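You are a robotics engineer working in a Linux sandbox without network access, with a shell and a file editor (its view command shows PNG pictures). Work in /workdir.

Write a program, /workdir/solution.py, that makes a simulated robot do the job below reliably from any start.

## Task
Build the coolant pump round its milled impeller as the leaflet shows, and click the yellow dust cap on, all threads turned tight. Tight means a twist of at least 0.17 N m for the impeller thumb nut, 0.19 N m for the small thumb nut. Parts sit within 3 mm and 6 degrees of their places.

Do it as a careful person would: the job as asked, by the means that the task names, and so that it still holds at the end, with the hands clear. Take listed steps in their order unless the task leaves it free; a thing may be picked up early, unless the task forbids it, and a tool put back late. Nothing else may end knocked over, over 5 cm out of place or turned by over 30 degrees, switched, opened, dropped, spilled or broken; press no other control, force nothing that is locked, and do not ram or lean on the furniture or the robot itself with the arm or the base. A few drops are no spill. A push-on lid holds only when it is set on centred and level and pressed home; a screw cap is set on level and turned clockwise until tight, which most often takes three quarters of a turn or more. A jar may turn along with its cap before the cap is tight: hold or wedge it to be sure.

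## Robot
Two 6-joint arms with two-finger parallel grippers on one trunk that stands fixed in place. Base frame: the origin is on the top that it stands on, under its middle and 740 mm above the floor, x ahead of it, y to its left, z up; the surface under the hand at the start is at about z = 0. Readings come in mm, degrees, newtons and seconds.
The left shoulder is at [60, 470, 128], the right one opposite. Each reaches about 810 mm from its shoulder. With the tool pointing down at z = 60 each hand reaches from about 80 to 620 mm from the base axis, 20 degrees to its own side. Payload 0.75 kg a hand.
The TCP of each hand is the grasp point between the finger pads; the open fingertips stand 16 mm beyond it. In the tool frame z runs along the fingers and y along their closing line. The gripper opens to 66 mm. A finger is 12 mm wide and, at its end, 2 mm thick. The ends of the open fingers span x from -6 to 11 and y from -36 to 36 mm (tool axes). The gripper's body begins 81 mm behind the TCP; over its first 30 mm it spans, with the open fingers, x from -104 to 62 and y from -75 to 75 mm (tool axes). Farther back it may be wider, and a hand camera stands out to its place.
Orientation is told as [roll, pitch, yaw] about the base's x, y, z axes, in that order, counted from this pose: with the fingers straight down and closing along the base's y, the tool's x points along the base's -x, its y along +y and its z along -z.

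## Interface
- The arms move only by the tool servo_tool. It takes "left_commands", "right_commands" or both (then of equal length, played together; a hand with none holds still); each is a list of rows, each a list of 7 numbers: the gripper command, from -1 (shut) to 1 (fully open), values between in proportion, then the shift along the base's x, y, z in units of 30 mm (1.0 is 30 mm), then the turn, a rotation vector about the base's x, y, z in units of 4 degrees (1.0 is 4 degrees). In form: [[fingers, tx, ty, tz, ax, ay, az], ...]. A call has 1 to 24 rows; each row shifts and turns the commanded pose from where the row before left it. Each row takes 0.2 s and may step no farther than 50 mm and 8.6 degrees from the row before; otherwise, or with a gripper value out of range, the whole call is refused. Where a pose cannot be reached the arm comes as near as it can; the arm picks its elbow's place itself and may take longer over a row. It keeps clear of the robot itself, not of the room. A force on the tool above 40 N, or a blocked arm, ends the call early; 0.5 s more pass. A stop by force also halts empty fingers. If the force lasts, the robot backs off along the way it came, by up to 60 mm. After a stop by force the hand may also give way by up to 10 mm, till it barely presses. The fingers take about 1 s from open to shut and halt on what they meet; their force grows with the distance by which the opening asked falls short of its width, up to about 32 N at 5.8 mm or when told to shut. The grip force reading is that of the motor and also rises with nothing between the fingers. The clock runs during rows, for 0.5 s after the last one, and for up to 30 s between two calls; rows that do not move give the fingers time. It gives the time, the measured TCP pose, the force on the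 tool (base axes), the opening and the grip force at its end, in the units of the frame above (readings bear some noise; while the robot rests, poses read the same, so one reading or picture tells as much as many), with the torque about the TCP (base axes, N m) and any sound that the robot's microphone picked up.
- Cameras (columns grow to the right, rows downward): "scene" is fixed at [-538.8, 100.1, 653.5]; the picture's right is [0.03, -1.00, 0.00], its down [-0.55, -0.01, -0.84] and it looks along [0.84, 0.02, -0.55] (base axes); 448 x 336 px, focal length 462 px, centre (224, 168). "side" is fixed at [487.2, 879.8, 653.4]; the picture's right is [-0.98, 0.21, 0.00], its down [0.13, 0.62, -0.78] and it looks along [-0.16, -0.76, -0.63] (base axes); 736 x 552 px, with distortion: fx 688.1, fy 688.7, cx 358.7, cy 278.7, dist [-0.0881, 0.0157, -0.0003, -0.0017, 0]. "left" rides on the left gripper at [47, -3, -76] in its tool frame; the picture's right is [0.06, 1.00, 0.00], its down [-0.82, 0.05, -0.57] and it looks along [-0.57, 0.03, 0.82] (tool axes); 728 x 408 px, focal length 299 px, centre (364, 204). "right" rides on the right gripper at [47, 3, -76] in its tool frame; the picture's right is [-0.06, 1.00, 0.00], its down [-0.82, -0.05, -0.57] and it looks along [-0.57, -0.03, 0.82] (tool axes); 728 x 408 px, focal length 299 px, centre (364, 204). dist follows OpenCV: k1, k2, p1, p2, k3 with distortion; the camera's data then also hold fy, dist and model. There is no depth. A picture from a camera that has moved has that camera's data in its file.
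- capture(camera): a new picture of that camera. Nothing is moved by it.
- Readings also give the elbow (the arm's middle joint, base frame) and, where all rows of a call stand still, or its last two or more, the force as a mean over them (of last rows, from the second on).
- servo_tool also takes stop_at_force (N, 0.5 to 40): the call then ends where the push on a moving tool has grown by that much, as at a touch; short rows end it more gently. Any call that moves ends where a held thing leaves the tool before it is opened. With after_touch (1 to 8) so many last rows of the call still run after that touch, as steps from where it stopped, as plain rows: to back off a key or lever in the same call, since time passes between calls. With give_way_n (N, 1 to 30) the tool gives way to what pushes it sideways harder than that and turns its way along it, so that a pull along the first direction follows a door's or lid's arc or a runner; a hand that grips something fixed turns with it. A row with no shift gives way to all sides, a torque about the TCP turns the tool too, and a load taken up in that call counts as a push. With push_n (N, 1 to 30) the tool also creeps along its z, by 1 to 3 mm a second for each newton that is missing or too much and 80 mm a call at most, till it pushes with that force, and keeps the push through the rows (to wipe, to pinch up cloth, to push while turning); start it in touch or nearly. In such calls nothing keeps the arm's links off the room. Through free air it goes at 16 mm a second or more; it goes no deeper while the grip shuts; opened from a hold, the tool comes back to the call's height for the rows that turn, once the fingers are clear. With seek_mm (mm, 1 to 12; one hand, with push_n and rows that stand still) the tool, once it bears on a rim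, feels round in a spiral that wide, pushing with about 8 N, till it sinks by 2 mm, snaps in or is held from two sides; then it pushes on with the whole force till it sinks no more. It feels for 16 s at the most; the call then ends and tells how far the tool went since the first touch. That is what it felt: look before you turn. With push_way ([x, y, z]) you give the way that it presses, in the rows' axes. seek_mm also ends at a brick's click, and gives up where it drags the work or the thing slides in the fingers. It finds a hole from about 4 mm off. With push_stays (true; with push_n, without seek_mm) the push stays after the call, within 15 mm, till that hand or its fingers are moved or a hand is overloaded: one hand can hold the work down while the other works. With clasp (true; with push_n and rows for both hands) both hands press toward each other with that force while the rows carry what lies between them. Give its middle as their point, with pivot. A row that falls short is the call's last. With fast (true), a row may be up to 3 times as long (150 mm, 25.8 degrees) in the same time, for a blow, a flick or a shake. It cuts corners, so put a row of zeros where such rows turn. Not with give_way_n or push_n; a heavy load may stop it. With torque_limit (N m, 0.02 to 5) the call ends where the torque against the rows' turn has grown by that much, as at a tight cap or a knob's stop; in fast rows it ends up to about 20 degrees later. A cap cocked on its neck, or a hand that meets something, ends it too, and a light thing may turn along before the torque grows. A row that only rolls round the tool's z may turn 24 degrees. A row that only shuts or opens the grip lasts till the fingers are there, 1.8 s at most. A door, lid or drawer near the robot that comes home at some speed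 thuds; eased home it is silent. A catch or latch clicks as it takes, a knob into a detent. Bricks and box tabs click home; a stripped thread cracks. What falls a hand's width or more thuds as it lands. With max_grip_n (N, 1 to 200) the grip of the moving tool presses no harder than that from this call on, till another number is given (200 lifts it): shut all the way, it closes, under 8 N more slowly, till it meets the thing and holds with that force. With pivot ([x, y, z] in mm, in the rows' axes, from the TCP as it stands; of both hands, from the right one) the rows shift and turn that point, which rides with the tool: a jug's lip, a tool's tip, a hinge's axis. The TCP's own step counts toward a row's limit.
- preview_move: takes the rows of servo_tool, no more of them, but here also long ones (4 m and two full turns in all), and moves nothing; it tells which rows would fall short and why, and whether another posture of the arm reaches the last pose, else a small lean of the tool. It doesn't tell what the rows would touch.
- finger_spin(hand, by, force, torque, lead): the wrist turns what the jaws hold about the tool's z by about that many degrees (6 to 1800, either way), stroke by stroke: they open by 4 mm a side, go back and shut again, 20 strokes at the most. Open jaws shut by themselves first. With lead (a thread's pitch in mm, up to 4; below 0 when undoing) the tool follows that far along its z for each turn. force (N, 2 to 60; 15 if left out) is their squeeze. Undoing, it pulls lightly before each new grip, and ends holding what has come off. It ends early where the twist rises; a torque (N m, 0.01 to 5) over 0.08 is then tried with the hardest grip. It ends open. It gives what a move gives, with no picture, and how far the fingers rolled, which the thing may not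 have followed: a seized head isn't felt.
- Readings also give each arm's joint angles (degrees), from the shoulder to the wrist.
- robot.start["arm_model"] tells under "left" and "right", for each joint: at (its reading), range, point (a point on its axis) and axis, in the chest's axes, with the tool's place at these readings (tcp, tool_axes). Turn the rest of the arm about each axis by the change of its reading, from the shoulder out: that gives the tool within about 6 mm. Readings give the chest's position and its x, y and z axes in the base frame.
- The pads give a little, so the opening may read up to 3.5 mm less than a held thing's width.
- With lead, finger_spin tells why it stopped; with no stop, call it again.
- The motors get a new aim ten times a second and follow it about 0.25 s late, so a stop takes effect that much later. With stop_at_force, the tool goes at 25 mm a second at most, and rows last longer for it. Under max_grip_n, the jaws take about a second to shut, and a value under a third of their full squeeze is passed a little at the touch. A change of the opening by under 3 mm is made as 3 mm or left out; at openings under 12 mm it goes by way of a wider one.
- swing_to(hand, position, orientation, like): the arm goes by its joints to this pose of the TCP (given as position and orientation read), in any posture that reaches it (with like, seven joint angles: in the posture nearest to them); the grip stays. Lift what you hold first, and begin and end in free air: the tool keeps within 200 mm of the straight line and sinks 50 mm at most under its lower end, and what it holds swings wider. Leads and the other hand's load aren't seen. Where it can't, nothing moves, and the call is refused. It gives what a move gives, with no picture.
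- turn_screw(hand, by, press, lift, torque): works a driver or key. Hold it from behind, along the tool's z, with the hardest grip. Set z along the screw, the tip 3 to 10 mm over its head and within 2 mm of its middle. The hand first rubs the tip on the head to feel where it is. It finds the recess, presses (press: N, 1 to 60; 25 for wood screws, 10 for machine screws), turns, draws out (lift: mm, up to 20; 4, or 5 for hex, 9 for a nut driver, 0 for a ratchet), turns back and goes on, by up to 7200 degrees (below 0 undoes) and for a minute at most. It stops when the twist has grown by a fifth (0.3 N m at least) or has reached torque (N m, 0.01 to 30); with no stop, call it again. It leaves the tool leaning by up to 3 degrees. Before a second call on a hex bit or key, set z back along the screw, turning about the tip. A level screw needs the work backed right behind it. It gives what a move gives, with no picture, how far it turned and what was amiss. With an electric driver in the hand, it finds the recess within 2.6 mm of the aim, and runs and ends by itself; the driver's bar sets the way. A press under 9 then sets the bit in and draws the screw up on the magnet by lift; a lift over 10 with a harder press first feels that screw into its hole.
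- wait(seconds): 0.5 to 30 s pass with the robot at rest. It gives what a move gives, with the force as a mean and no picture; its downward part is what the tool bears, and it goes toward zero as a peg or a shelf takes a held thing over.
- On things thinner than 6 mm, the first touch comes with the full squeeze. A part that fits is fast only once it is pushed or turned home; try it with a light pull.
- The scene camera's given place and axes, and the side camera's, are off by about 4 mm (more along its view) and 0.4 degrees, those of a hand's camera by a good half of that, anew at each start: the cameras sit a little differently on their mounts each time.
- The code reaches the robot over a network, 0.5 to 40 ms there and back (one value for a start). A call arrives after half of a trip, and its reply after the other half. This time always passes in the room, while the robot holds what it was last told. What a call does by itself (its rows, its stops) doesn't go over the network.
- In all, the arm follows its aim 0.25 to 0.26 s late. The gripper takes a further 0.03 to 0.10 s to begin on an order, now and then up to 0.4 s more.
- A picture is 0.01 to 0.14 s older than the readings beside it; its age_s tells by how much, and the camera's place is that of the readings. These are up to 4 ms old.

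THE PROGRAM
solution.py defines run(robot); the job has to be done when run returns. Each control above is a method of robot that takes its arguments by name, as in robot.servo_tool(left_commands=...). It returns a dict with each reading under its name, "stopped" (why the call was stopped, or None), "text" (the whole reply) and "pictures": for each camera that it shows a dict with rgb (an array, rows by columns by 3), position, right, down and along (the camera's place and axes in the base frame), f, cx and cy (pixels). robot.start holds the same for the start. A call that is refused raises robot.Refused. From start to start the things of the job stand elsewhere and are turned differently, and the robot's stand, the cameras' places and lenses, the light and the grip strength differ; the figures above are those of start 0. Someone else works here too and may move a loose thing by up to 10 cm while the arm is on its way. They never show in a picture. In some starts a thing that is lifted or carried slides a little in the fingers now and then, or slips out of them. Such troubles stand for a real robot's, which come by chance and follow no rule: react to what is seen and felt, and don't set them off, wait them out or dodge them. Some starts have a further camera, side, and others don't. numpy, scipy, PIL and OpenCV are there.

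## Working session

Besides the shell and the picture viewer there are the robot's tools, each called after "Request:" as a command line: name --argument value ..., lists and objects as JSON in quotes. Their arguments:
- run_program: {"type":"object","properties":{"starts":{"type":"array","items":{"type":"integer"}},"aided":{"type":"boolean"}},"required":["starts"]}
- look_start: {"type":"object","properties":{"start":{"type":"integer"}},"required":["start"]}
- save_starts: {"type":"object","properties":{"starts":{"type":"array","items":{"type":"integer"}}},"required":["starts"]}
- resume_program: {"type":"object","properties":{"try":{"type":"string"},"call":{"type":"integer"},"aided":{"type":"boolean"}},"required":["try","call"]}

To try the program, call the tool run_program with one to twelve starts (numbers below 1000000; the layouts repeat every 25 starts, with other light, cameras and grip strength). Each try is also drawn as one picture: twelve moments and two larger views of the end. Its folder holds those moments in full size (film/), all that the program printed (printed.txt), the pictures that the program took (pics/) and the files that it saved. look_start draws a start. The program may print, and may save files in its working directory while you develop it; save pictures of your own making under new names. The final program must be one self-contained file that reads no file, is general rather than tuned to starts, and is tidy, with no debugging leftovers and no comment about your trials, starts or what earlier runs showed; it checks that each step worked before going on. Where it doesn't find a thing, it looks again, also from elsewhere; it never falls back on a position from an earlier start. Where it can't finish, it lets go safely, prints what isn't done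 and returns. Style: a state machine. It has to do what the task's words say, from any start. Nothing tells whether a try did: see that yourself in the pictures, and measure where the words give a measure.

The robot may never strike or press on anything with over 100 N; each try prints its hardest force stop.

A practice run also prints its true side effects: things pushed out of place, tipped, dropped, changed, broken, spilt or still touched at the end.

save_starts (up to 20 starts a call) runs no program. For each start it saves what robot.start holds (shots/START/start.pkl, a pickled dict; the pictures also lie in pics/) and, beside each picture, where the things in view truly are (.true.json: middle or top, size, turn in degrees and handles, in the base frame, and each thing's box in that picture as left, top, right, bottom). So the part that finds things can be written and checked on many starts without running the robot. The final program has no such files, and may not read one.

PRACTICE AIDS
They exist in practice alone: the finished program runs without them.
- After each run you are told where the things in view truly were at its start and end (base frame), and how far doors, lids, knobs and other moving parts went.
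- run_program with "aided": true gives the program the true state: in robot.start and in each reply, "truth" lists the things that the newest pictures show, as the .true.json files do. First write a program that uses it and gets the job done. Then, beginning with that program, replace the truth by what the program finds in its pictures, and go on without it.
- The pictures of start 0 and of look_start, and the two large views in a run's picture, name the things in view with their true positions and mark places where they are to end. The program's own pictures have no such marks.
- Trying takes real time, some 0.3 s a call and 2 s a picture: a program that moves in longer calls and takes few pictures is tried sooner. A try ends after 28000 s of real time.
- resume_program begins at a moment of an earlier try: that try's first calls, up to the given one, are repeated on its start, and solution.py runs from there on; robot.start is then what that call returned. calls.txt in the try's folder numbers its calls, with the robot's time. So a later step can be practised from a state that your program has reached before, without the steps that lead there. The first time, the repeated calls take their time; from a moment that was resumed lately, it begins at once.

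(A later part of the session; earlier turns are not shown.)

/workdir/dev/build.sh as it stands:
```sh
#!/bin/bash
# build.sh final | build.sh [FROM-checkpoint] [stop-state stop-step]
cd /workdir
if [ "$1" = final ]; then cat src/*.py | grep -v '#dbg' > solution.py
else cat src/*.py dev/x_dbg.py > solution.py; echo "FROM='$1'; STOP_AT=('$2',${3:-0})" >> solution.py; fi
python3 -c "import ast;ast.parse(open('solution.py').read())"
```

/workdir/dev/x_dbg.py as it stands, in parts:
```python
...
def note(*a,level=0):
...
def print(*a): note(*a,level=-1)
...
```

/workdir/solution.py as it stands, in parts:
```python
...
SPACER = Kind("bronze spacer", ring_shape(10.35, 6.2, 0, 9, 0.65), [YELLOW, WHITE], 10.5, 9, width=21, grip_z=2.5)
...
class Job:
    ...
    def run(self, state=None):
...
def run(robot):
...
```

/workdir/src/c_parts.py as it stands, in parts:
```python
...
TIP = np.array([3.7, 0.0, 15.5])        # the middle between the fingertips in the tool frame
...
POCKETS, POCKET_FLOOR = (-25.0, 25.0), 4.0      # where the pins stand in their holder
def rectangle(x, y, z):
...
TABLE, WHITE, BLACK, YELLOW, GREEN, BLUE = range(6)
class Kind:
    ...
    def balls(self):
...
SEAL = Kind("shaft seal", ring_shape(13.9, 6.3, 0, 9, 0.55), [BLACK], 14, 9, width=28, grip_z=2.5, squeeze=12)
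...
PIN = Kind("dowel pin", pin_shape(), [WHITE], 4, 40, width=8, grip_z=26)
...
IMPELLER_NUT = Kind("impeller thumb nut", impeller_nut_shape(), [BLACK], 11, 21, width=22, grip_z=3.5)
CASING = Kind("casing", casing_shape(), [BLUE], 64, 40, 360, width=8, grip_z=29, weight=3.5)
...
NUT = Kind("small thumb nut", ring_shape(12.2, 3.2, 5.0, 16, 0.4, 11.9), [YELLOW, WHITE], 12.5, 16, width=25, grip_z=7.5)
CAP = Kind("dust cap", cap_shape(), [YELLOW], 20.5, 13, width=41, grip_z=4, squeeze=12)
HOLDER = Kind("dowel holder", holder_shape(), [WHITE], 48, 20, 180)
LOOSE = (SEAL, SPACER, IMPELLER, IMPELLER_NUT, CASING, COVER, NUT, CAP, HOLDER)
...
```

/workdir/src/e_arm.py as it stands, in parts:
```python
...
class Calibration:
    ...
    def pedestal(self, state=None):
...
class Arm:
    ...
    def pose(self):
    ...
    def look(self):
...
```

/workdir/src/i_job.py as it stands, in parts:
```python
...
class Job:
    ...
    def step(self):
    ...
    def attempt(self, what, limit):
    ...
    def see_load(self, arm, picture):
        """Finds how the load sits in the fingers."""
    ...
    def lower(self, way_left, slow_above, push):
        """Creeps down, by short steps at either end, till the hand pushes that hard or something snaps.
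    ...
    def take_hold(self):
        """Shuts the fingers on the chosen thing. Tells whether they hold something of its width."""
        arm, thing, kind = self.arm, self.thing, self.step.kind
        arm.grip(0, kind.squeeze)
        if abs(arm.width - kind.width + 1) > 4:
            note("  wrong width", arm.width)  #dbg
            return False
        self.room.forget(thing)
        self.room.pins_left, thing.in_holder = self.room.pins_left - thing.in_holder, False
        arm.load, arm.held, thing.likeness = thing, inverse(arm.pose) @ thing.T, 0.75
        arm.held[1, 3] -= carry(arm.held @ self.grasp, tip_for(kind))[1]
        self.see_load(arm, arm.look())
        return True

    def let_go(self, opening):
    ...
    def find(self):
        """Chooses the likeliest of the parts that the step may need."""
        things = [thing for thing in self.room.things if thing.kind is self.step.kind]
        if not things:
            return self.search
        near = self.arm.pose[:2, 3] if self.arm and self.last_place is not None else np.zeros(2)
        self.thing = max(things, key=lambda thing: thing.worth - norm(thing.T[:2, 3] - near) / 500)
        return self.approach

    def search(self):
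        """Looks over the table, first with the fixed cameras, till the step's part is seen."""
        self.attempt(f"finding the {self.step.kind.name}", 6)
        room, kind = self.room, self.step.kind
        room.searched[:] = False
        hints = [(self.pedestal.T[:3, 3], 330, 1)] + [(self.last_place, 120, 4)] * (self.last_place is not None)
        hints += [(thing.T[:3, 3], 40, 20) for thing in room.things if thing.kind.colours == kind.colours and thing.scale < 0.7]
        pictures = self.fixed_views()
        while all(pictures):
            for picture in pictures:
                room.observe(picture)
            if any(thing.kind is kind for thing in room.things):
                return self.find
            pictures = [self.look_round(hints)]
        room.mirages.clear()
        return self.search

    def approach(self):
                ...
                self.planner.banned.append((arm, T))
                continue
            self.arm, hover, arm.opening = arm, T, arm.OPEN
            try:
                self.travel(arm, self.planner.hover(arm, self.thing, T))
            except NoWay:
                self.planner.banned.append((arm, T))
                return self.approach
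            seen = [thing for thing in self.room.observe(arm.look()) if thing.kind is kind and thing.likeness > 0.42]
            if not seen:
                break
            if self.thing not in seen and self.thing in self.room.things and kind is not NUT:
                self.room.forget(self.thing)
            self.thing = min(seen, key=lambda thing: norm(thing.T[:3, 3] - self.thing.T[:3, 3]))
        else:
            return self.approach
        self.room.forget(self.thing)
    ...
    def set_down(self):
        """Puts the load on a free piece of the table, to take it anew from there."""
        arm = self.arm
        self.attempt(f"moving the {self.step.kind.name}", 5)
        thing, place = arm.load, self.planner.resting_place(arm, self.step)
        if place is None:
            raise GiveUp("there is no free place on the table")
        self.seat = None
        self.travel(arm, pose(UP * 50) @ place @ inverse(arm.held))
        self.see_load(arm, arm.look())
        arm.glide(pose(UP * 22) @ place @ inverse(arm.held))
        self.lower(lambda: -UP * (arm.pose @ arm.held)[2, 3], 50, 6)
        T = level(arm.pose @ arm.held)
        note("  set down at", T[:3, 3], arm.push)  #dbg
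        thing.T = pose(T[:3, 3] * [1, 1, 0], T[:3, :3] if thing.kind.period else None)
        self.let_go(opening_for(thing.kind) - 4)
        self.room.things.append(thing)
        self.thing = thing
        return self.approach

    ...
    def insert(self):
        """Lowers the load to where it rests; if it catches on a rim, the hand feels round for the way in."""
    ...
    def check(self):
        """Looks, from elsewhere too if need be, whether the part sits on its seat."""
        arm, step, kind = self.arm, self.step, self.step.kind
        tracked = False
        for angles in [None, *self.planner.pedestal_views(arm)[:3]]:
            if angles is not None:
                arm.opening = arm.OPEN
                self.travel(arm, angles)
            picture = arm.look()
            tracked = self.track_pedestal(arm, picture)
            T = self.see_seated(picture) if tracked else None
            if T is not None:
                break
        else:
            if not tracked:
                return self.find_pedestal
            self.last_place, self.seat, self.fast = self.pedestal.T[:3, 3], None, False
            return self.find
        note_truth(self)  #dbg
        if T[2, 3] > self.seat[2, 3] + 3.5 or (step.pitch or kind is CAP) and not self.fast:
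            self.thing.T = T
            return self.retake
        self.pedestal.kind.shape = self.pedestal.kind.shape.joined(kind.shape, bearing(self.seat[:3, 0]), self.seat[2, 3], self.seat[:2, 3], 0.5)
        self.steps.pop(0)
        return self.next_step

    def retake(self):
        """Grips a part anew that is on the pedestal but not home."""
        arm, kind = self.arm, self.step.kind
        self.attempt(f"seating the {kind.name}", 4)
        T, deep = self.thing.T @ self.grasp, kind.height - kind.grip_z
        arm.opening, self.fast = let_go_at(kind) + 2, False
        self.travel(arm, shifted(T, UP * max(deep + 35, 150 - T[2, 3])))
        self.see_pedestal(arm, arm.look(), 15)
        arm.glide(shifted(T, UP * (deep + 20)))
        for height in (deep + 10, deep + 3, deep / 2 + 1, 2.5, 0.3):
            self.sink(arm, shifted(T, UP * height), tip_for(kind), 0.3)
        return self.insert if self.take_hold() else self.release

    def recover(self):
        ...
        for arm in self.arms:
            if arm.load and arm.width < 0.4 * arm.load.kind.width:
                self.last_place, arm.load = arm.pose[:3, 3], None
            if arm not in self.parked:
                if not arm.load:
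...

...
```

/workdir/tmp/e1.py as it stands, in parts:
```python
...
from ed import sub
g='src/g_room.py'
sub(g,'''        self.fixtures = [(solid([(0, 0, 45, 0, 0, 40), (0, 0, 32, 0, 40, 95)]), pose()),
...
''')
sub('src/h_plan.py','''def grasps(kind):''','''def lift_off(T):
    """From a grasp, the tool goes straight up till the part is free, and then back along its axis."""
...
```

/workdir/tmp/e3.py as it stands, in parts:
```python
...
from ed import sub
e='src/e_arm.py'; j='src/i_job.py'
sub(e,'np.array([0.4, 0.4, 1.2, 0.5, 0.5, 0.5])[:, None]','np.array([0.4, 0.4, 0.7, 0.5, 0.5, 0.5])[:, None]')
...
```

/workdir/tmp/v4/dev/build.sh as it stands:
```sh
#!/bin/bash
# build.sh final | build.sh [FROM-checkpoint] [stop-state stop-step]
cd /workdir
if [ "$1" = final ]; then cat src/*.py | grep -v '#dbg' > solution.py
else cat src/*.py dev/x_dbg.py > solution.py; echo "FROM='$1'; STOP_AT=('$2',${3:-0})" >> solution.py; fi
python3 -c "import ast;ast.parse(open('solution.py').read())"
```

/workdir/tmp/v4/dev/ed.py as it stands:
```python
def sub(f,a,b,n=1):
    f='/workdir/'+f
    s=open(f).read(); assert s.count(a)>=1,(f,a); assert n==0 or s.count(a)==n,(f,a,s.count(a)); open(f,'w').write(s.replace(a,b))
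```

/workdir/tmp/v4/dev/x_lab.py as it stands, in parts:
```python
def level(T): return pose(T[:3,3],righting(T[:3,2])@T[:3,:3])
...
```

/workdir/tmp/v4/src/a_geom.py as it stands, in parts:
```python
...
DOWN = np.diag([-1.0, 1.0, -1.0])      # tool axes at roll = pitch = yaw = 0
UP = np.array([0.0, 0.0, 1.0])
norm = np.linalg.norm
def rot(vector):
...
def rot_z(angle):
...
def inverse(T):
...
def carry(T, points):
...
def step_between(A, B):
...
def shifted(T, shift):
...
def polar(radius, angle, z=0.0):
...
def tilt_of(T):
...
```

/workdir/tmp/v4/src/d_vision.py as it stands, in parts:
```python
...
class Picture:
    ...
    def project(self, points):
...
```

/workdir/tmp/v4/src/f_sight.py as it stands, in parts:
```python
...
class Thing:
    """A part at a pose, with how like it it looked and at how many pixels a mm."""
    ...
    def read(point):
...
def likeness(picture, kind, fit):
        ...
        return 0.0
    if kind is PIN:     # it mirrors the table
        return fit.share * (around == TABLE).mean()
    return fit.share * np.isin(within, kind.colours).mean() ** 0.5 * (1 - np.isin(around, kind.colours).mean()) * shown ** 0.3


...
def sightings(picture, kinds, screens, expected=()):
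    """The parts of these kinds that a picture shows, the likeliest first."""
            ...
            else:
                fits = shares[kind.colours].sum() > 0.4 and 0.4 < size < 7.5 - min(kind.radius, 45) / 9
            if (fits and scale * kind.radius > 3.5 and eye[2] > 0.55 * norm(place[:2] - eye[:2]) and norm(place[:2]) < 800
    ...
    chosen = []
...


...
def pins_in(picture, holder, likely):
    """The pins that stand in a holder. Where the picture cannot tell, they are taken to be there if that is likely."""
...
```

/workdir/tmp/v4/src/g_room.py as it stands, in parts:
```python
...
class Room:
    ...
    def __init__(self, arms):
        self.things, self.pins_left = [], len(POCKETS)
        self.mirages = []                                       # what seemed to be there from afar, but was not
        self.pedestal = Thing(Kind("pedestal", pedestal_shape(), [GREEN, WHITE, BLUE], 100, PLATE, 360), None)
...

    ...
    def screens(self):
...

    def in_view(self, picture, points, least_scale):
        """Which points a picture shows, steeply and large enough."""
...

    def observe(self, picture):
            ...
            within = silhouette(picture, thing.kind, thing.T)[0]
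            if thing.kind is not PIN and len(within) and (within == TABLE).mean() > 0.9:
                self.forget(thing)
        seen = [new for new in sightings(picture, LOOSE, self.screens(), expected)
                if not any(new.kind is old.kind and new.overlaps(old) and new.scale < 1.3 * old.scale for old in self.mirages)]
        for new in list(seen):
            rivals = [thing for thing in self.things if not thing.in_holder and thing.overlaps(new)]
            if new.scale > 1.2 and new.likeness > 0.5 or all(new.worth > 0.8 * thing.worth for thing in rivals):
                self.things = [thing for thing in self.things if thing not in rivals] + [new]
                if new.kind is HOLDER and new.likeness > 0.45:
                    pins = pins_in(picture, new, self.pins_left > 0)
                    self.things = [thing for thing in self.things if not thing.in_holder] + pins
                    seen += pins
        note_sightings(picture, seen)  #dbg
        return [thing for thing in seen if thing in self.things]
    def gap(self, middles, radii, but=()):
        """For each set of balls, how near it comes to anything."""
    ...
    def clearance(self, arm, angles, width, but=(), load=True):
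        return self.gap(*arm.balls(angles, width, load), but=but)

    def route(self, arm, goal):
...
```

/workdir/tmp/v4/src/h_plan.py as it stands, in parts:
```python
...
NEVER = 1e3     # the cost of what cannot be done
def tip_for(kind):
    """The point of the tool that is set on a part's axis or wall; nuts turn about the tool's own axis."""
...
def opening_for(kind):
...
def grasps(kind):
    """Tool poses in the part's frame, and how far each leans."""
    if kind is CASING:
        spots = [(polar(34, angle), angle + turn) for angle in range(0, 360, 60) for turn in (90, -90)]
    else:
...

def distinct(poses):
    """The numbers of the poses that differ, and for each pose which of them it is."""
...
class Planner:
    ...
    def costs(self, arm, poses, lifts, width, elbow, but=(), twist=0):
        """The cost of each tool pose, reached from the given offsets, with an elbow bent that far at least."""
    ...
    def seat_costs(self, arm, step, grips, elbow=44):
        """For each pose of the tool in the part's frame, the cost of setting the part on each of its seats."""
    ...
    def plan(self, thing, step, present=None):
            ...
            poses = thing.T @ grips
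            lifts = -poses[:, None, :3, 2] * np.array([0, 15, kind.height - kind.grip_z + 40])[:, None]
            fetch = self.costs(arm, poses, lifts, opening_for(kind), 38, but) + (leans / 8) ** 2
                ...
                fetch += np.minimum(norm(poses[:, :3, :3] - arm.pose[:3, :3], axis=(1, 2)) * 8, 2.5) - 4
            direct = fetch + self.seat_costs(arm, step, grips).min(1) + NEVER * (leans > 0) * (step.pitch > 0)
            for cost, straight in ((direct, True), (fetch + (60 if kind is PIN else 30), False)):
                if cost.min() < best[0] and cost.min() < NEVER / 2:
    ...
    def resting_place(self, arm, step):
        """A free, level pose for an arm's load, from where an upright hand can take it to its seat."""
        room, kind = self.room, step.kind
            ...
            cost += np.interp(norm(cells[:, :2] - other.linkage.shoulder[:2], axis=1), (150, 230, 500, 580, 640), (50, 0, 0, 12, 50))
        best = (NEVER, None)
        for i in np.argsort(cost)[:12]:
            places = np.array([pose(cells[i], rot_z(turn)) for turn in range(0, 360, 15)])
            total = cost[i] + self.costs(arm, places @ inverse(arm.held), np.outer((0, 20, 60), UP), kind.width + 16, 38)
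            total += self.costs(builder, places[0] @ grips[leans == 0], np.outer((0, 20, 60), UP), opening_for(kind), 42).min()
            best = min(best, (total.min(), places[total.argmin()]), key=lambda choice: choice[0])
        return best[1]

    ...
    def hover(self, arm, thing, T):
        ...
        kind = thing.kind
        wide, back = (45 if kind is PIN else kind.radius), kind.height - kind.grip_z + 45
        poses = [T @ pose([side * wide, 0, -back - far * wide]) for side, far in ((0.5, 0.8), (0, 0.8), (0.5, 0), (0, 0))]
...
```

```bash
cd /workdir && python3 - <<'E'
import sys; sys.path.insert(0,'dev')
from ed import sub
f='src/f_sight.py'
sub(f,'''    if kind is PIN:     # it mirrors the table
        return fit.share * (around == TABLE).mean()
    return fit.share * np.isin(within, kind.colours).mean() ** 0.5 * (1 - np.isin(around, kind.colours).mean()) * shown ** 0.3
''','''    if kind.upright is PIN:     # it mirrors the table
        return fit.share * (around == TABLE).mean()
    coloured = np.isin(within, kind.colours).mean() ** 0.5 * (1 - np.isin(around, kind.colours).mean())
    favour = np.interp(tilt_of(kind.lie), (0, 120, 180), (1, 1.1, 1.3))     # upside down, a part still has its upright outline
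    return fit.share * coloured * shown ** 0.3 * favour
''')
sub(f,'''shares[kind.colours].sum() > 0.4 and 0.4 < size < 7.5''','''shares[kind.colours].sum() > 0.4 and (0.15 if kind.upright is PIN else 0.4) < size < 7.5''')
s=open(f).read()
s=s.rstrip('\n')+'''


def stray_pin(picture, holder):
    """A list with the pin, if any, that has dropped on its holder: standing, lying, or leaning in a pocket's mouth."""
    picture, T, (lying, leaning) = copy.copy(picture), inverse(picture.camera) @ holder.T, PIN.fallen
    picture.free, picture._edge_maps, fits = picture.free.copy(), None, []
    mouths = [[polar(4.8, angle, 20) + (x, 0, 0) for angle in range(0, 360, 20)] for x in POCKETS]
    for outline in (rectangle(45, 18, 0), rectangle(45, 18, 20), *mouths):
        cv2.polylines(picture.free, [np.round(picture.project(carry(T, outline))).astype(np.int32)], True, 0, 3)
    for x, y in itertools.product(range(-40, 41, 8), range(-12, 13, 8)):
        fits.append((PIN, picture.search(PIN.shape, T @ pose([x, y, 20]), (5, 5, 0.3, 0.3, 0.3, 0.1), 6 * holder.scale)))
    for x in POCKETS:
        fits.append((lying, picture.search(lying.shape, T @ pose([x, 0, 20]), (20, 20, 0.3, 0.3, 0.3, 10),
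                                           22 * holder.scale, range(0, 180, 8))))
        fits += [(leaning, picture.fit(leaning.shape, T @ pose(polar(8.5, turn, 14.5) + (x, 0, 0), rot_z(turn)),
                                       (0.5, 0.5, 1, 3, 3, 8), screens=[(HOLDER.shape, T)])) for turn in range(0, 360, 15)]
    kind, fit = max(fits, key=lambda choice: choice[1].worth)
    note(f"  stray pin {tilt_of(kind.lie):.0f} share {fit.share:.2f} n {fit.count:.0f}", step_between(T, fit.T), level=1)  #dbg
    return [Thing(kind, picture.camera @ fit.T, fit.share, holder.scale, True)] * int(fit.worth > 0.3)


'''
open(f,'w').write(s)

f='src/g_room.py'
sub(f,'''        self.mirages = [] ''','''        self.lost = {}                                          # where a kind of part was dropped, so that it may lie any way up
        self.mirages = [] ''')
sub(f,'''    def in_view(self''','''    def lose(self, kind, place):
        self.lost[kind] = place
        self.pins_left += kind is PIN

    def in_view(self''')
sub(f,"if thing.kind is not PIN and len(within)","if thing.kind.upright is not PIN and len(within)")
sub(f,'''        seen = [new for new in sightings(picture, LOOSE, self.screens(), expected)
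''','''        kinds = [*LOOSE, *(fallen for kind in self.lost for fallen in kind.fallen[:1 if kind is PIN else None])]
        seen = [new for new in sightings(picture, kinds, self.screens(), expected)
''')
sub(f,'''            if new.scale > 1.2 and new.likeness > 0.5 or all(new.worth > 0.8 * thing.worth for thing in rivals):
                self.things = [thing for thing in self.things if thing not in rivals] + [new]
                if new.kind is HOLDER and new.likeness > 0.45:
                    pins = pins_in(picture, new, self.pins_left > 0)
                    self.things = [thing for thing in self.things if not thing.in_holder] + pins
                    seen += pins
''','''            better = new.scale > 1.2 and new.likeness > 0.5 or all(new.worth > 0.8 * thing.worth for thing in rivals)
            if better:
                self.things = [thing for thing in self.things if thing not in rivals] + [new]
            if new.kind is HOLDER and new.likeness > 0.45 and (better or not any(thing.in_holder for thing in self.things)):
                pins = pins_in(picture, new, self.pins_left > 0)
                if PIN in self.lost and new.scale > 1.1 and all(pin.likeness < 0.45 for pin in pins):
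                    pins = stray_pin(picture, new) or pins
                self.things = [thing for thing in self.things if not thing.in_holder] + pins
                self.pins_left *= bool(pins)
                seen += pins
''')
sub(f,'''        return self.gap(*arm.balls(angles, width, load), but=but)
''','''        middles, radii = arm.balls(angles, width, load)
        return np.minimum(self.gap(middles, radii, but), (middles[..., 2] - radii)[:, radii > 15].min(1) + 5)
''')

f='src/h_plan.py'
sub(f,'''    """Tool poses in the part's frame, and how far each leans."""
    if kind is CASING:
''','''    """Tool poses in the part's frame, and how far each leans from the part's axis."""
    if kind is not kind.upright:
        return fallen_grasps(kind)
    if kind is CASING:
''')
sub(f,'''def distinct(poses):''','''def fallen_grasps(kind):
    """Like grasps, for a fallen part: across its round wall, with the tool leaning toward its top."""
    poses, leans = [], []
    middle = carry(kind.lie, UP * max(np.mean(kind.upright.shape.cylinders[0][4:]), kind.grip_z))
    for lean in (0, 10, 20, 30, 40):
        T = pose(middle, DOWN @ rot([0, lean, 0])) @ pose(4 * UP - TIP)
        T = shifted(T, UP * max(0.7 - carry(T, TIP - (5, 0, 0))[2], 0))
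        for turn in range(0, 360, kind.period or 15):
            poses.append(pose(axes=rot_z(turn)) @ T)
            leans.append(abs(tilt_of(kind.lie) - lean))
    return np.array(poses), np.array(leans)


def ways_down(kind, held):
    """Poses in which a load may be put on the table, with their costs: upright, about to stand up, or on its side."""
    hinge = held[1, :3] * [1, 1, 0] / norm(held[1, :2])
    tilts = [(tilt, abs(tilt)) for tilt in range(-kind.totter, kind.totter + 1, 10)]
    tilts += [(tilt + 180, cost) for tilt, cost in tilts] if kind.reversible else []
    for tilt, cost in tilts + [(90, 100), (-90, 100)] * bool(kind.fallen):
        axes = rot(hinge * tilt)
        if -70 < np.degrees(np.arctan2(*(held[:3, :3] @ axes[2])[::2] * (1, -1))) < 50:
            yield pose(-UP * (kind.rim @ axes[2]).min(), axes), cost


def distinct(poses):''')
sub(f,'''            direct = fetch + self.seat_costs(arm, step, grips).min(1) + NEVER * (leans > 0) * (step.pitch > 0)
''','''            direct = fetch + self.seat_costs(arm, step, inverse(kind.lie) @ grips).min(1) + NEVER * (leans > 30 * (not step.pitch))
''')
sub(f,'''"""A free, level pose for an arm's load, from where an upright hand can take it to its seat."""''','''"""A free pose on the table for an arm's load, from where an upright hand can take it to its seat."""''')
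sub(f,'''        for i in np.argsort(cost)[:12]:
            places = np.array([pose(cells[i], rot_z(turn)) for turn in range(0, 360, 15)])
            total = cost[i] + self.costs(arm, places @ inverse(arm.held), np.outer((0, 20, 60), UP), kind.width + 16, 38)
            total += self.costs(builder, places[0] @ grips[leans == 0], np.outer((0, 20, 60), UP), opening_for(kind), 42).min()
            best = min(best, (total.min(), places[total.argmin()]), key=lambda choice: choice[0])
''','''        for i, (way, tilt_cost) in itertools.product(np.argsort(cost)[:12], ways_down(kind, arm.held)):
            places = np.array([pose(cells[i], rot_z(turn)) @ way for turn in range(0, 360, 15)])
            total = cost[i] + tilt_cost + self.costs(arm, places @ inverse(arm.held), lifts, kind.width + 16, 38)
            total += self.costs(builder, pose(cells[i]) @ grips[leans == 0], lifts, opening_for(kind), 42).min()
            best = min(best, (total.min(), places[total.argmin()]), key=lambda choice: choice[0])
''')
sub(f,'''        best = (NEVER, None)
        for i, (way''','''        best, lifts = (NEVER, None), np.outer((0, 20, 60), UP)
        for i, (way''')
sub(f,"np.array([0, 15, kind.height - kind.grip_z + 40])","np.array([0, 15, kind.deep + 40])")
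sub(f,"(45 if kind is PIN else kind.radius), kind.height - kind.grip_z + 45","(45 if kind.upright is PIN else kind.radius), kind.deep + 45")

f='src/i_job.py'
sub(f,'''        self.see_load(arm, arm.look())
        return True
''','''        arm.held, self.grasp, thing.kind = arm.held @ thing.kind.lie, inverse(thing.kind.lie) @ self.grasp, kind
        self.see_load(arm, arm.look())
        return True
''')
sub(f,"carry(arm.held @ self.grasp, tip_for(kind))[1]","carry(arm.held @ self.grasp, TIP)[1]")
sub(f,"if thing.kind is self.step.kind]","if thing.kind.upright is self.step.kind]")
sub(f,'''        hints = [(self.pedestal.T[:3, 3], 330, 1)] + [(self.last_place, 120, 4)] * (self.last_place is not None)
''','''        hints = [(self.pedestal.T[:3, 3], 330, 1)] + [(place, 120, 4) for place in (self.last_place, room.lost.get(kind)) if place is not None]
''')
sub(f,"if any(thing.kind is kind for thing in room.things):","if any(thing.kind.upright is kind for thing in room.things):")
sub(f,'''        room.mirages.clear()
''','''        room.mirages.clear()
        room.lose(kind, room.lost.get(kind))
''')
sub(f,"if thing.kind is kind and thing.likeness > 0.42]","if thing.kind.upright is kind and thing.likeness > 0.42]")
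sub(f,'''        arm, thing, kind = self.arm, self.thing, self.step.kind
        self.attempt(f"gripping the {kind.name}", 8)
        tip, deep = tip_for(kind), kind.height - kind.grip_z
''','''        arm, thing, kind = self.arm, self.thing, self.thing.kind
        self.attempt(f"gripping the {kind.name}", 10)
        tip, deep = tip_for(kind), kind.deep
''')
sub(f,"T, deep = self.thing.T @ self.grasp, kind.height - kind.grip_z","T, deep = self.thing.T @ self.grasp, kind.deep")
sub(f,'''        self.lower(lambda: -UP * (arm.pose @ arm.held)[2, 3], 50, 6)
''','''        self.lower(lambda: -UP * carry(arm.pose @ arm.held, thing.kind.rim)[:, 2].min(), 50, 6)
''')
sub(f,'''        T = level(arm.pose @ arm.held)
        note("  set down at", T[:3, 3], arm.push)  #dbg
        thing.T = pose(T[:3, 3] * [1, 1, 0], T[:3, :3] if thing.kind.period else None)
''','''        T = arm.pose @ arm.held
        note("  set down at", T[:3, 3], "tilt", tilt_of(T), "lean", tilt_of(arm.pose @ pose(axes=DOWN)), arm.angles, arm.push)  #dbg
        thing.T = pose(carry(T, UP * thing.kind.height / 2) * [1, 1, 0], level(T)[:3, :3] if thing.kind.period else None)
''')
sub(f,'''self.attempt(f"moving the {self.step.kind.name}", 5)''','''self.attempt(f"moving the {self.step.kind.name}", 7)''')
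sub(f,'''            self.last_place, self.seat, self.fast = self.pedestal.T[:3, 3], None, False
''','''            self.room.lose(kind, self.pedestal.T[:3, 3])
            self.seat, self.fast = None, False
''')
sub(f,'''                self.last_place, arm.load = arm.pose[:3, 3], None
''','''                self.room.lose(arm.load.kind, arm.pose[:3, 3])
                arm.load = None
                if norm(arm.pose[:2, 3] - self.pedestal.T[:2, 3]) > 110:
                    self.seat = None
''')
E
cat > tmp/f5.py <<'E'
import sys; sys.path.insert(0,'/workdir/tmp')
from fall import *
for K in (SEAL,PIN,IMPELLER_NUT,NUT,CAP):
    for v in K.fallen:
        g,l=grasps(v); i=l.argmin(); held=inverse(g[i])@v.lie
        print(K.name,round(tilt_of(v.lie)),f'r {v.radius:.1f} h {v.height:.1f}',len(g),'alpha',l[i],'tip',carry(g[i],TIP),[(round(tilt_of(w)),c,round(tilt_of(w@inverse(held)@pose(axes=DOWN))),'camup' if (w@inverse(held))[2,0]>0 else 'camdown',round(w[2,3],1)) for w,c in ways_down(K,held)])
E
python3 tmp/f5.py | sed 's/np.float64//g'
```

```text
shaft seal 90 r 13.8 h 27.6 10 alpha 50.0 tip [-2.57  0.   10.75] [(10, 10, 60, 'camdown', (1.9)), (0, 0, 50, 'camdown', (-0.0)), (10, 10, 40, 'camdown', (1.9)), (20, 20, 30, 'camdown', (4.2)), (30, 30, 20, 'camdown', (6.4)), (90, 100, 40, 'camup', (13.8))]
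dowel pin 90 r 20.0 h 7.6 10 alpha 50.0 tip [3.43 0.   3.91] [(0, 0, 50, 'camdown', (-0.0)), (90, 100, 40, 'camup', (3.8))]
dowel pin 33 r 13.4 h 36.3 5 alpha 2.999999999999993 tip [ 1.46  0.   19.58] [(0, 0, 3, 'camdown', (-0.0))]
impeller thumb nut 90 r 10.9 h 21.7 5 alpha 50.0 tip [-6.97  0.    7.75] [(10, 10, 60, 'camdown', (1.9)), (0, 0, 50, 'camdown', (-0.0)), (10, 10, 40, 'camdown', (1.9)), (20, 20, 30, 'camdown', (3.7)), (30, 30, 20, 'camdown', (5.4)), (90, 100, 40, 'camup', (10.8))]
impeller thumb nut 120 r 12.2 h 24.8 5 alpha 79.99999999999999 tip [-4.39  0.    9.48] [(20, 20, 60, 'camdown', (3.7)), (30, 30, 50, 'camdown', (5.4)), (90, 100, 10, 'camup', (10.8))]
small thumb nut 46 r 12.4 h 24.8 5 alpha 6.0 tip [-2.1   0.    9.69] [(10, 10, 16, 'camdown', (1.3)), (0, 0, 6, 'camdown', (-0.0)), (10, 10, 4, 'camup', (1.3))]
small thumb nut 90 r 12.1 h 24.2 5 alpha 50.0 tip [-0.07  0.    9.06] [(10, 10, 60, 'camdown', (1.3)), (0, 0, 50, 'camdown', (-0.0)), (10, 10, 40, 'camdown', (1.3)), (90, 100, 40, 'camup', (12.1))]
small thumb nut 180 r 12.1 h 16.0 120 alpha 140.0 tip [-2.57  0.    3.91] [(90, 100, 50, 'camdown', (12.1))]
dust cap 90 r 20.3 h 40.6 5 alpha 50.0 tip [-2.57  0.   17.26] [(10, 10, 60, 'camdown', (3.5)), (0, 0, 50, 'camdown', (-0.0)), (10, 10, 40, 'camdown', (3.5)), (20, 20, 30, 'camdown', (7.0)), (30, 30, 20, 'camdown', (10.2)), (90, 100, 40, 'camup', (20.3))]
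dust cap 180 r 20.3 h 12.0 120 alpha 140.0 tip [-2.57  0.    3.91] [(90, 100, 50, 'camdown', (20.3))]
```

```bash
cd /workdir && cat > tmp/x_lost.py <<'E'

def experiment(job):
    for k in (SEAL,SPACER,PIN,IMPELLER_NUT,NUT,CAP): job.room.lose(k,None)
    job.room.things=[t for t in job.room.things if not t.kind.fallen]
    job.run(job.next_step)
E
dev/build.sh /workdir/runs/030_start14/ck_405.pkl; cat tmp/x_lost.py >> solution.py
```

```text
(no output)
```

Request:
resume_program --try "030_start14" --call 405 --aided true

```text
start 14: the program ran to its end; ended at 1307 s after 674 calls; force stops 0; side effects: none; picture: runs/031_start14/film.png
truly, at the start (base frame, mm): shaft seal middle [84.0, 21.0, 5.0], turned 111.0 degrees; bronze spacer middle [107.0, 183.0, 5.0], turned 159.0 degrees; milled impeller middle [330.0, 192.0, 16.0], turned 78.0 degrees; dowel pin middle [7.0, -196.0, 24.0], turned -100.0 degrees; dowel pin middle [-2.0, -245.0, 24.0], turned -100.0 degrees; pump casing middle [436.0, 81.0, 20.0], turned -7.0 degrees; inlet cover middle [181.0, -279.0, 19.0], turned 166.0 degrees; impeller thumb nut middle [332.0, -151.0, 11.0], turned -36.0 degrees; dust cap middle [59.0, -332.0, 7.0], turned 148.0 degrees; small thumb nut middle [236.0, 247.0, 8.0], turned 94.0 degrees; small thumb nut middle [-89.0, -153.0, 8.0], turned -49.0 degrees; small thumb nut middle [-106.0, -360.0, 8.0], turned 151.0 degrees; pump pedestal middle [205.0, -21.0, 51.0], turned -135.0 degrees; leaflet middle [573.0, -198.0, 133.0], turned -135.0 degrees; dowel holder middle [2.0, -220.0, 10.0], turned -100.0 degrees
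truly, at the end (base frame, mm): pump casing middle [204.0, -23.0, 60.0], turned -135.0 degrees; inlet cover middle [193.0, -25.0, 99.0], turned 105.0 degrees; dust cap middle [77.0, -333.0, 7.0], turned 134.0 degrees; small thumb nut middle [243.0, -59.0, 96.0], turned 111.0 degrees; small thumb nut middle [-128.0, -187.0, 8.0], turned -57.0 degrees; small thumb nut middle [-104.0, -402.0, 12.0], turned -158.0 degrees; dowel holder middle [3.0, -222.0, 10.0], turned -100.0 degrees; pump pedestal middle [205.0, -21.0, 51.0], turned -135.0 degrees; leaflet middle [573.0, -198.0, 133.0], turned -135.0 degrees
[1075] Giving up: getting to the small thumb nut has failed 16 times
[1079] Not done: small thumb nut, small thumb nut, dust cap
calls 1079 cpu 112
```

```bash
cd /workdir; W=210 dev/lg 031_start14 1 | grep -v "off 2\|stroke\|tighten\|overview\|recentre\|pedestal True" | awk '{k=$1; gsub(/[\[\]]/,"",k); if (k+0<=440 || (k+0>=545 && k+0<=640)) print}' | head -120
```

```text
[405] == next_step shaft seal t=512
[405] == find shaft seal t=512
[405] == search shaft seal t=512
[406]   sees casing-casing 431,78 0.84/0.6, inlet-cover 178,-275 0.79/0.5, dowel-holder -5,-230 0.79/0.4, impeller-impeller 342,110 0.81/0.6, bronze-spacer 27,134 0.78/0.5, dust-cap180 69,-343 0.75/0.4, dowel-p
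[410]   sees inlet-cover 187,-269 0.71/1.1, dowel-holder 7,-222 0.74/1.0, bronze-spacer 40,136 0.72/0.6, impeller-nut 242,-140 0.55/0.9, dowel-pin90 51,-180,0 0.46/0.9, small-nut46 225,238 0.48/0.5, dowel-pin 2
[416]   sees casing-casing 439,76 0.80/0.9, impeller-impeller 351,112 0.92/0.9, dowel-holder 4,-224 0.84/0.5, bronze-spacer 38,138 0.81/0.8, small-nut90 223,238 0.72/1.1, dowel-pin90 -184,348,0 0.68/1.1, dowel-
[416] == find shaft seal t=0
[416] == approach shaft seal t=0
[416]  plan left lean 40 direct False cost 93 [-85.9  11.3 130.7 -97.9  10.1 -66.7] [59.3 31.6 -0.2]
[420]   sees bronze-spacer 40,140 0.80/1.8
[420] == find shaft seal t=0
[420] == search shaft seal t=0
[423]   sees casing-casing 431,78 0.84/0.6, inlet-cover 178,-275 0.79/0.5, dowel-holder -5,-230 0.78/0.4, impeller-impeller 342,111 0.84/0.6, bronze-spacer 27,134 0.79/0.5, dust-cap180 69,-344 0.75/0.4, dowel-p
[427]   sees inlet-cover 186,-270 0.81/0.6, dowel-holder 5,-223 0.76/0.7, dust-cap 79,-337 0.84/0.6, bronze-spacer 39,138 0.82/1.1, dowel-pin90 49,-178,0 0.65/0.7, small-nut90 223,238 0.60/1.0, shaft-seal 58,23
[427] == find shaft seal t=0
[427] == approach shaft seal t=0
[427]  plan right lean 16 direct True cost 16 [85.  41.7 67.7 12.7 79.8 49.3] [57.8 23.3 -0.2]
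[433]   sees shaft-seal 58,25 0.44/1.9
[433]  plan right lean 16 direct True cost 12 [85.  42.  67.2 12.7 80.  49.4] [57.5 24.8 -0.5]
[434] == pick shaft seal t=0
[438]   spot share 0.54 [ 0.2  0.1  0.8  0.  -0.1  0. ]
[546]   spot share 0.50 [-0.  -0.6  0.   0.3  0.1  0. ]
[550]   at grasp [ 0.1  0.1 -0.5 -0.2 -0.3 -0.2]
[552]   load share 0.00 [-0. -0. -0. -0.  0.  0.] w 6.70
[555]   load share 0.79 [-0.3 -0.   0.  -0.1  0.6 -0. ] w 6.70
[555] == align dowel pin t=0
[558]   load share 0.72 [-0.1 -0.  -0.1 -0.2  0.3 -0. ] w 6.70
[565]   load share 0.87 [ 0.1  0.  -0.1  0.1 -0.2  0. ] w 6.70
[567] == insert dowel pin t=0
[572]   lower 3.00 [ 0.3  0.4 -0.5] [3.4, 10.7, 13.6]
[572] == release dowel pin t=715
[575] == check dowel pin t=719
[576]  CHECK dowel pin share 0.81 n 22 [ 0.3 -0.2 -0.4 -0.6 -0.1 -0. ] seat 0.81 others 0.66
[576]    truth dowel pin [-44.5  26.2  46. ] [26.0, 66.0] tilt 0 ped [205.0, -21.0] -135.00
[576] == next_step dowel pin t=0
[576] == find dowel pin t=0
[576] == approach dowel pin t=0
[576]  plan right lean 20 direct False cost 109 [ 84.9  15.7 114.9   9.1  67.3  20. ] [  52.9 -174.5   -0. ]
[579]   sees inlet-cover 186,-268 0.74/1.5, dowel-pin90 51,-177,0 0.44/1.5
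[579]  plan right lean 30 direct False cost 93 [ 84.   22.  108.2  10.6  77.8  15.3] [  51.2 -177.    -0.1]
[580] == pick dowel pin t=0
[584]   spot share 0.41 [ 2.1 -0.5 -0.4 -0.   0.   0.5]
[588]   at grasp [-0.7 -0.1 -1.6 -0.6  0.   0.6]
[590]   load share 0.36 [ 0.1 -0.1 -0.4  0.2  0.1  0. ] w 6.40
[593]   load share 0.51 [-0.7  0.3 -0.3  0.9  2.5  0.7] w 6.70
[593] == set_down dowel pin t=0
[597]   load share 0.73 [ 0.   0.1  0.3  0.1  0.3 -0. ] w 6.70
[605]   lower 3.00 [ 0.  0. -3.] [-1.2, -2.9, 10.9]
[605]   set down at [ 314.3 -105.3   37. ] tilt 179.81 lean 57.19 [  37.1   48.5   69.1   42.5  101.4 -136.1] 10.90
[608] == approach dowel pin t=756
[608]  plan right lean 0 direct True cost 1 [55.8 24.6 91.6 -0.5 63.4 -6.5] [ 314.2 -105.2    0. ]
[612]   sees casing-casing 439,78 0.86/0.9, impeller-impeller 351,111 0.82/0.9, dowel-pin 317,-107,0 0.62/1.4
[612]  plan right lean 0 direct True cost -3 [55.4 24.7 91.5 -0.5 63.5 -6.9] [ 317.4 -106.8   -0.3]
[613] == pick dowel pin t=0
[617]   spot share 0.55 [-0.5  0.4  0.1  0.1 -0.3 -0. ]
[621]   at grasp [-0.3  0.2  1.2 -0.3  0.8  0. ]
[623]   load share 0.60 [-0.1  0.1 -0.   0.4  0.  -0. ] w 7.00
[626]   load share 0.74 [0.  0.1 0.  0.2 0.  0. ] w 7.00
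[626] == align dowel pin t=0
[629]   load share 0.70 [ 0.   0.1  0.   0.1 -0.   0. ] w 6.70
[636]   load share 0.79 [-0.1 -0.1 -0.1 -0.2  0.  -0. ] w 6.70
[638] == insert dowel pin t=0
```

```bash
cd /workdir && W=230 dev/lg 031_start14 1 | grep -v "off 2\|stroke\|tighten\|overview\|recentre\|pedestal True" | awk '{k=$1; gsub(/[\[\]]/,"",k); if (k+0>=840) print}' | head -110
```

```text
[841]   lower 3.00 [ 0.8 -0.6 -0. ] [5.3, -11.9, 12.7]
[841] == release casing t=1028
[844] == check casing t=1031
[845]  CHECK casing share 0.91 n 92 [ 0.5 -0.6 -0.8 -0.  -0.3 -0.1] seat 0.91 others 0.24
[845]    truth pump casing [ 2.1  0.7 60. ] [40.0, 80.0] tilt 0 ped [205.0, -21.0] -135.00
[845] == next_step inlet cover t=0
[845] == find inlet cover t=0
[845] == approach inlet cover t=0
[845]  plan right lean 0 direct True cost 3 [ 58.8  -8.7 139.2  -0.4  49.1  -4.8] [ 185.7 -267.9    0.4]
[851]   stray pin 90 share 0.12 n 11 [35.8 -5.4 20.   0.  -0.  85.8]
[851]   sees inlet-cover 185,-269 0.80/1.3, dowel-holder 5,-223 0.66/1.5
[851]  plan right lean 0 direct True cost -1 [ 58.9  -8.6 139.5  -0.4  48.7  -4.5] [ 185.  -268.7   -1.2]
[852] == pick inlet cover t=0
[856]   spot share 0.83 [-0.   0.1  0.9 -0.2  0.2  0. ]
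[860]   at grasp [ 0.4  1.  -0.6 -0.  -0.   0.2]
[862]   load share 0.83 [-0.1 -0.1  0.3 -0.1  0.1 -0. ] w 33.60
[865]   load share 0.73 [ 0.  -0.   0.1 -0.3 -0.1 -0. ] w 33.60
[865] == align inlet cover t=0
[868]   load share 0.78 [ 0.1  0.   0.1  0.2  0.  -0. ] w 33.60
[877]   load share 0.74 [-0.1  0.  -0.  -0.   0.1 -0. ] w 33.60
[879] == insert inlet cover t=0
[887]   lower 3.00 [ 0.2  0.2 -0.5] [2.2, 8.3, 17.4]
[887] == release inlet cover t=1076
[890] == check inlet cover t=1079
[891]  CHECK inlet cover share 0.73 n 81 [-0.2 -0.3 -1.1 -0.2  0.4 -0.2] seat 0.73 others 0.24
[891]    truth inlet cover [11.3 -7.1 99. ] [80.0, 118.0] tilt 0 ped [205.0, -21.0] -135.00
[891] == next_step small thumb nut t=0
[891] == find small thumb nut t=0
[891] == approach small thumb nut t=0
[891]  plan left lean 40 direct False cost 74 [-83.1  10.5 132.4  45.   61.8  44.9] [223.3 238.2   0.3]
[897]   sees small-nut90 221,239 0.64/1.8
[897]  plan left lean 40 direct False cost 70 [-83.4  10.6 132.4  44.6  62.1  44.4] [221.3 239.2  -0.1]
[898] == pick small thumb nut t=0
[902]   spot share 0.66 [-0.3 -0.3 -0.3  0.  -0.2 -0.5]
[906]   at grasp [ 0.3  0.  -0.1  0.5  0.2 -0.8]
[908]   load share 0.75 [ 1.7 -0.  -0.6 -0.4 -2.4 -0. ] w 23.80
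[911]   load share 0.79 [ 0.  -0.  -0.  -0.1 -0.   0. ] w 23.80
[911] == set_down small thumb nut t=0
[915]   load share 0.76 [-0.1  0.   0.   0.1 -0.2  0. ] w 23.80
[922]   lower 3.00 [ 0.   0.  -0.8] [0.7, 2.5, 12.0]
[922]   set down at [103.1  60.5  -0.8] tilt 0.27 lean 47.27 [-63.2  18.6 123.3 -70.3  48.7 131. ] 12.00
[925] == approach small thumb nut t=1115
[925]  plan right lean 0 direct True cost 2 [86.1 41.8 64.7 -0.6 73.  -6.3] [103.   60.5   0. ]
[931]   sees small-nut 103,61 0.74/1.8
[931]  plan right lean 0 direct True cost -2 [86.1 41.8 64.7 -0.6 73.1 -6.3] [103.1  60.5   0.5]
[932] == pick small thumb nut t=0
[936]   spot share 0.76 [-0.2  0.4  0.4  0.1 -0.   0. ]
[940]   at grasp [-0.   0.3 -0.2 -0.  -0.1  0.3]
[942]   load share 0.70 [ 0.1 -0.3 -0.2  0.4 -0.1  0. ] w 23.80
[945]   load share 0.67 [ 0.  -0.  -0.   0.5 -0.2  0. ] w 23.80
[945] == align small thumb nut t=0
[948]   load share 0.77 [ 0.  -0.  -0.1  0.2 -0.  -0. ] w 23.80
[955]   load share 0.78 [-0.   0.  -0.  -0.  -0.1 -0. ] w 23.80
[957] == insert small thumb nut t=0
[960]   lower 3.00 [ 0.4 -0.7  0.2] [1.2, 4.5, 12.1]
[960] == screw small thumb nut t=1153
[1015] == release small thumb nut t=1242
[1018] == check small thumb nut t=1245
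[1019]  CHECK small thumb nut share 0.79 n 55 [ 0.2  0.   0.6 -0.1 -0.4 -0. ] seat 0.79 others 0.74
[1019]    truth small thumb nut [ 0.  53.7 96. ] [88.0, 104.0] tilt 0 ped [205.0, -21.0] -135.00
[1019] == next_step small thumb nut t=0
[1019] == find small thumb nut t=0
[1019] == approach small thumb nut t=0
[1019]  plan right lean 40 direct False cost 47 [142.7  10.1 132.7  17.5  73.8  15.3] [-114.7 -416.8   -0.5]
[1020]   preview right hand would fall short: row 13, 14, 15, 16, 17, 18 (row 13: joint 5 at its end (1 is at the shoulder); short by 12.0 mm and 3.0 degrees; another posture of the arm reaches the last pose)
[1021]   preview right hand would fall short: row 14, 15, 16, 17, 18, 19 (row 14: joint 5 at its end (1 is at the shoulder); short by 9.0 mm and 2.0 degrees; another posture of the arm reaches the last pose)
[1025]   sees small-nut90 -105,-401 0.40/1.7
[1025] == find small thumb nut t=0
[1025] == approach small thumb nut t=0
[1025] == find small thumb nut t=0
[1025] == search small thumb nut t=0
[1028]   sees dowel-holder -5,-230 0.83/0.4, dust-cap180 69,-343 0.75/0.4, small-nut180 -122,-429 0.62/0.4, impeller-impeller -368,-191 0.35/0.4, dust-cap90 -97,-406 0.34/0.4
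[1028] == find small thumb nut t=0
[1028] == approach small thumb nut t=0
[1028]  plan right lean 40 direct False cost 355 [167.   15.2 125.8  -0.1  78.2  -0.8] [-122.1 -428.6   -0.6]
[1030]   preview right hand would fall short: row 11, 12, 13, 14, 15, 16, 17, 18, 19 (row 11: joint 5 at its end (1 is at the shoulder); short by 26.0 mm and 7.0 degrees; another posture of the arm reaches the last pose)
[1031]   preview right hand would fall short: row 11, 12, 13, 14, 15, 16, 17, 18, 19 (row 11: joint 5 at its end (1 is at the shoulder); short by 26.0 mm and 7.0 degrees; another posture of the arm reaches the last pose)
[1032]   preview right hand would fall short: row 18 (row 18: joint 5 at its end (1 is at the shoulder); short by 8.0 mm and 2.0 degrees; another posture of the arm reaches the last pose)
[1032]   detours [(21, 18), (23, 18), (23, 18), (25, 18)]
[1036]   sees small-nut90 -105,-401 0.66/1.8, impeller-nut120 -280,-460 0.37/1.9
[1036] == find small thumb nut t=0
[1036] == approach small thumb nut t=0
[1036]  plan right lean 40 direct False cost 351 [160.6  14.7 126.6   5.5  77.5   4.6] [-122.1 -428.6   -0.6]
[1039]   sees small-nut90 -104,-401 0.45/1.8
[1039] == find small thumb nut t=0
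[1039] == approach small thumb nut t=0
[1039]  plan right lean 40 direct False cost 351 [160.6  14.7 126.6   5.5  77.5   4.6] [-122.1 -428.6   -0.6]
[1042]   sees small-nut90 -105,-401 0.47/1.8
[1042] == find small thumb nut t=0
[1042] == approach small thumb nut t=0
[1042]  plan right lean 40 direct False cost 351 [160.6  14.7 126.6   5.5  77.5   4.6] [-122.1 -428.6   -0.6]
[1045]   sees small-nut90 -104,-401 0.46/1.7
[1045] == find small thumb nut t=0
[1045] == approach small thumb nut t=0
[1045]  plan right lean 40 direct False cost 351 [160.6  14.7 126.6   5.5  77.5   4.6] [-122.1 -428.6   -0.6]
[1048]   sees small-nut90 -104,-401 0.45/1.8, dowel-pin90 -6,-257,0 0.37/1.7
[1048] == find small thumb nut t=0
[1048] == approach small thumb nut t=0
[1048]  plan right lean 40 direct False cost 351 [160.6  14.7 126.6   5.5  77.5   4.6] [-122.1 -428.6   -0.6]
[1051]   sees small-nut90 -104,-401 0.47/1.8
[1051] == find small thumb nut t=0
[1051] == approach small thumb nut t=0
[1051]  plan right lean 40 direct False cost 351 [160.6  14.7 126.6   5.5  77.5   4.6] [-122.1 -428.6   -0.6]
[1054]   sees small-nut90 -104,-401 0.49/1.8, dowel-pin90 -7,-258,0 0.33/1.7
[1054] == find small thumb nut t=0
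[1054] == approach small thumb nut t=0
[1054]  plan right lean 40 direct False cost 351 [160.6  14.7 126.6   5.5  77.5   4.6] [-122.1 -428.6   -0.6]
[1057]   sees small-nut90 -105,-401 0.51/1.8, dowel-pin90 -8,-258,0 0.35/1.7
[1057] == find small thumb nut t=0
[1057] == approach small thumb nut t=0
```

```bash
cd /workdir; ls; wc -l src/*.py; cat dev/build.sh; ls runs | tail -20
```

```text
bak
dev
pics
runs
shots
solution.py
src
start0
tmp
    90 src/a_geom.py
   127 src/b_shape.py
   236 src/c_parts.py
   183 src/d_vision.py
   369 src/e_arm.py
   186 src/f_sight.py
   140 src/g_room.py
   228 src/h_plan.py
   547 src/i_job.py
  2106 total
#!/bin/bash
# build.sh final | build.sh [FROM-checkpoint] [stop-state stop-step]
cd /workdir
if [ "$1" = final ]; then cat src/*.py | grep -v '#dbg' > solution.py
else cat src/*.py dev/x_dbg.py > solution.py; echo "FROM='$1'; STOP_AT=('$2',${3:-0})" >> solution.py; fi
python3 -c "import ast;ast.parse(open('solution.py').read())"
026_start308
026_start314
026_start315
026_start318
026_start319
026_start320
026_start321
026_start322
026_start324
027_start319
028_start300
029_start0
029_start14
029_start16
029_start4
030_start0
030_start14
030_start16
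030_start4
031_start14
```

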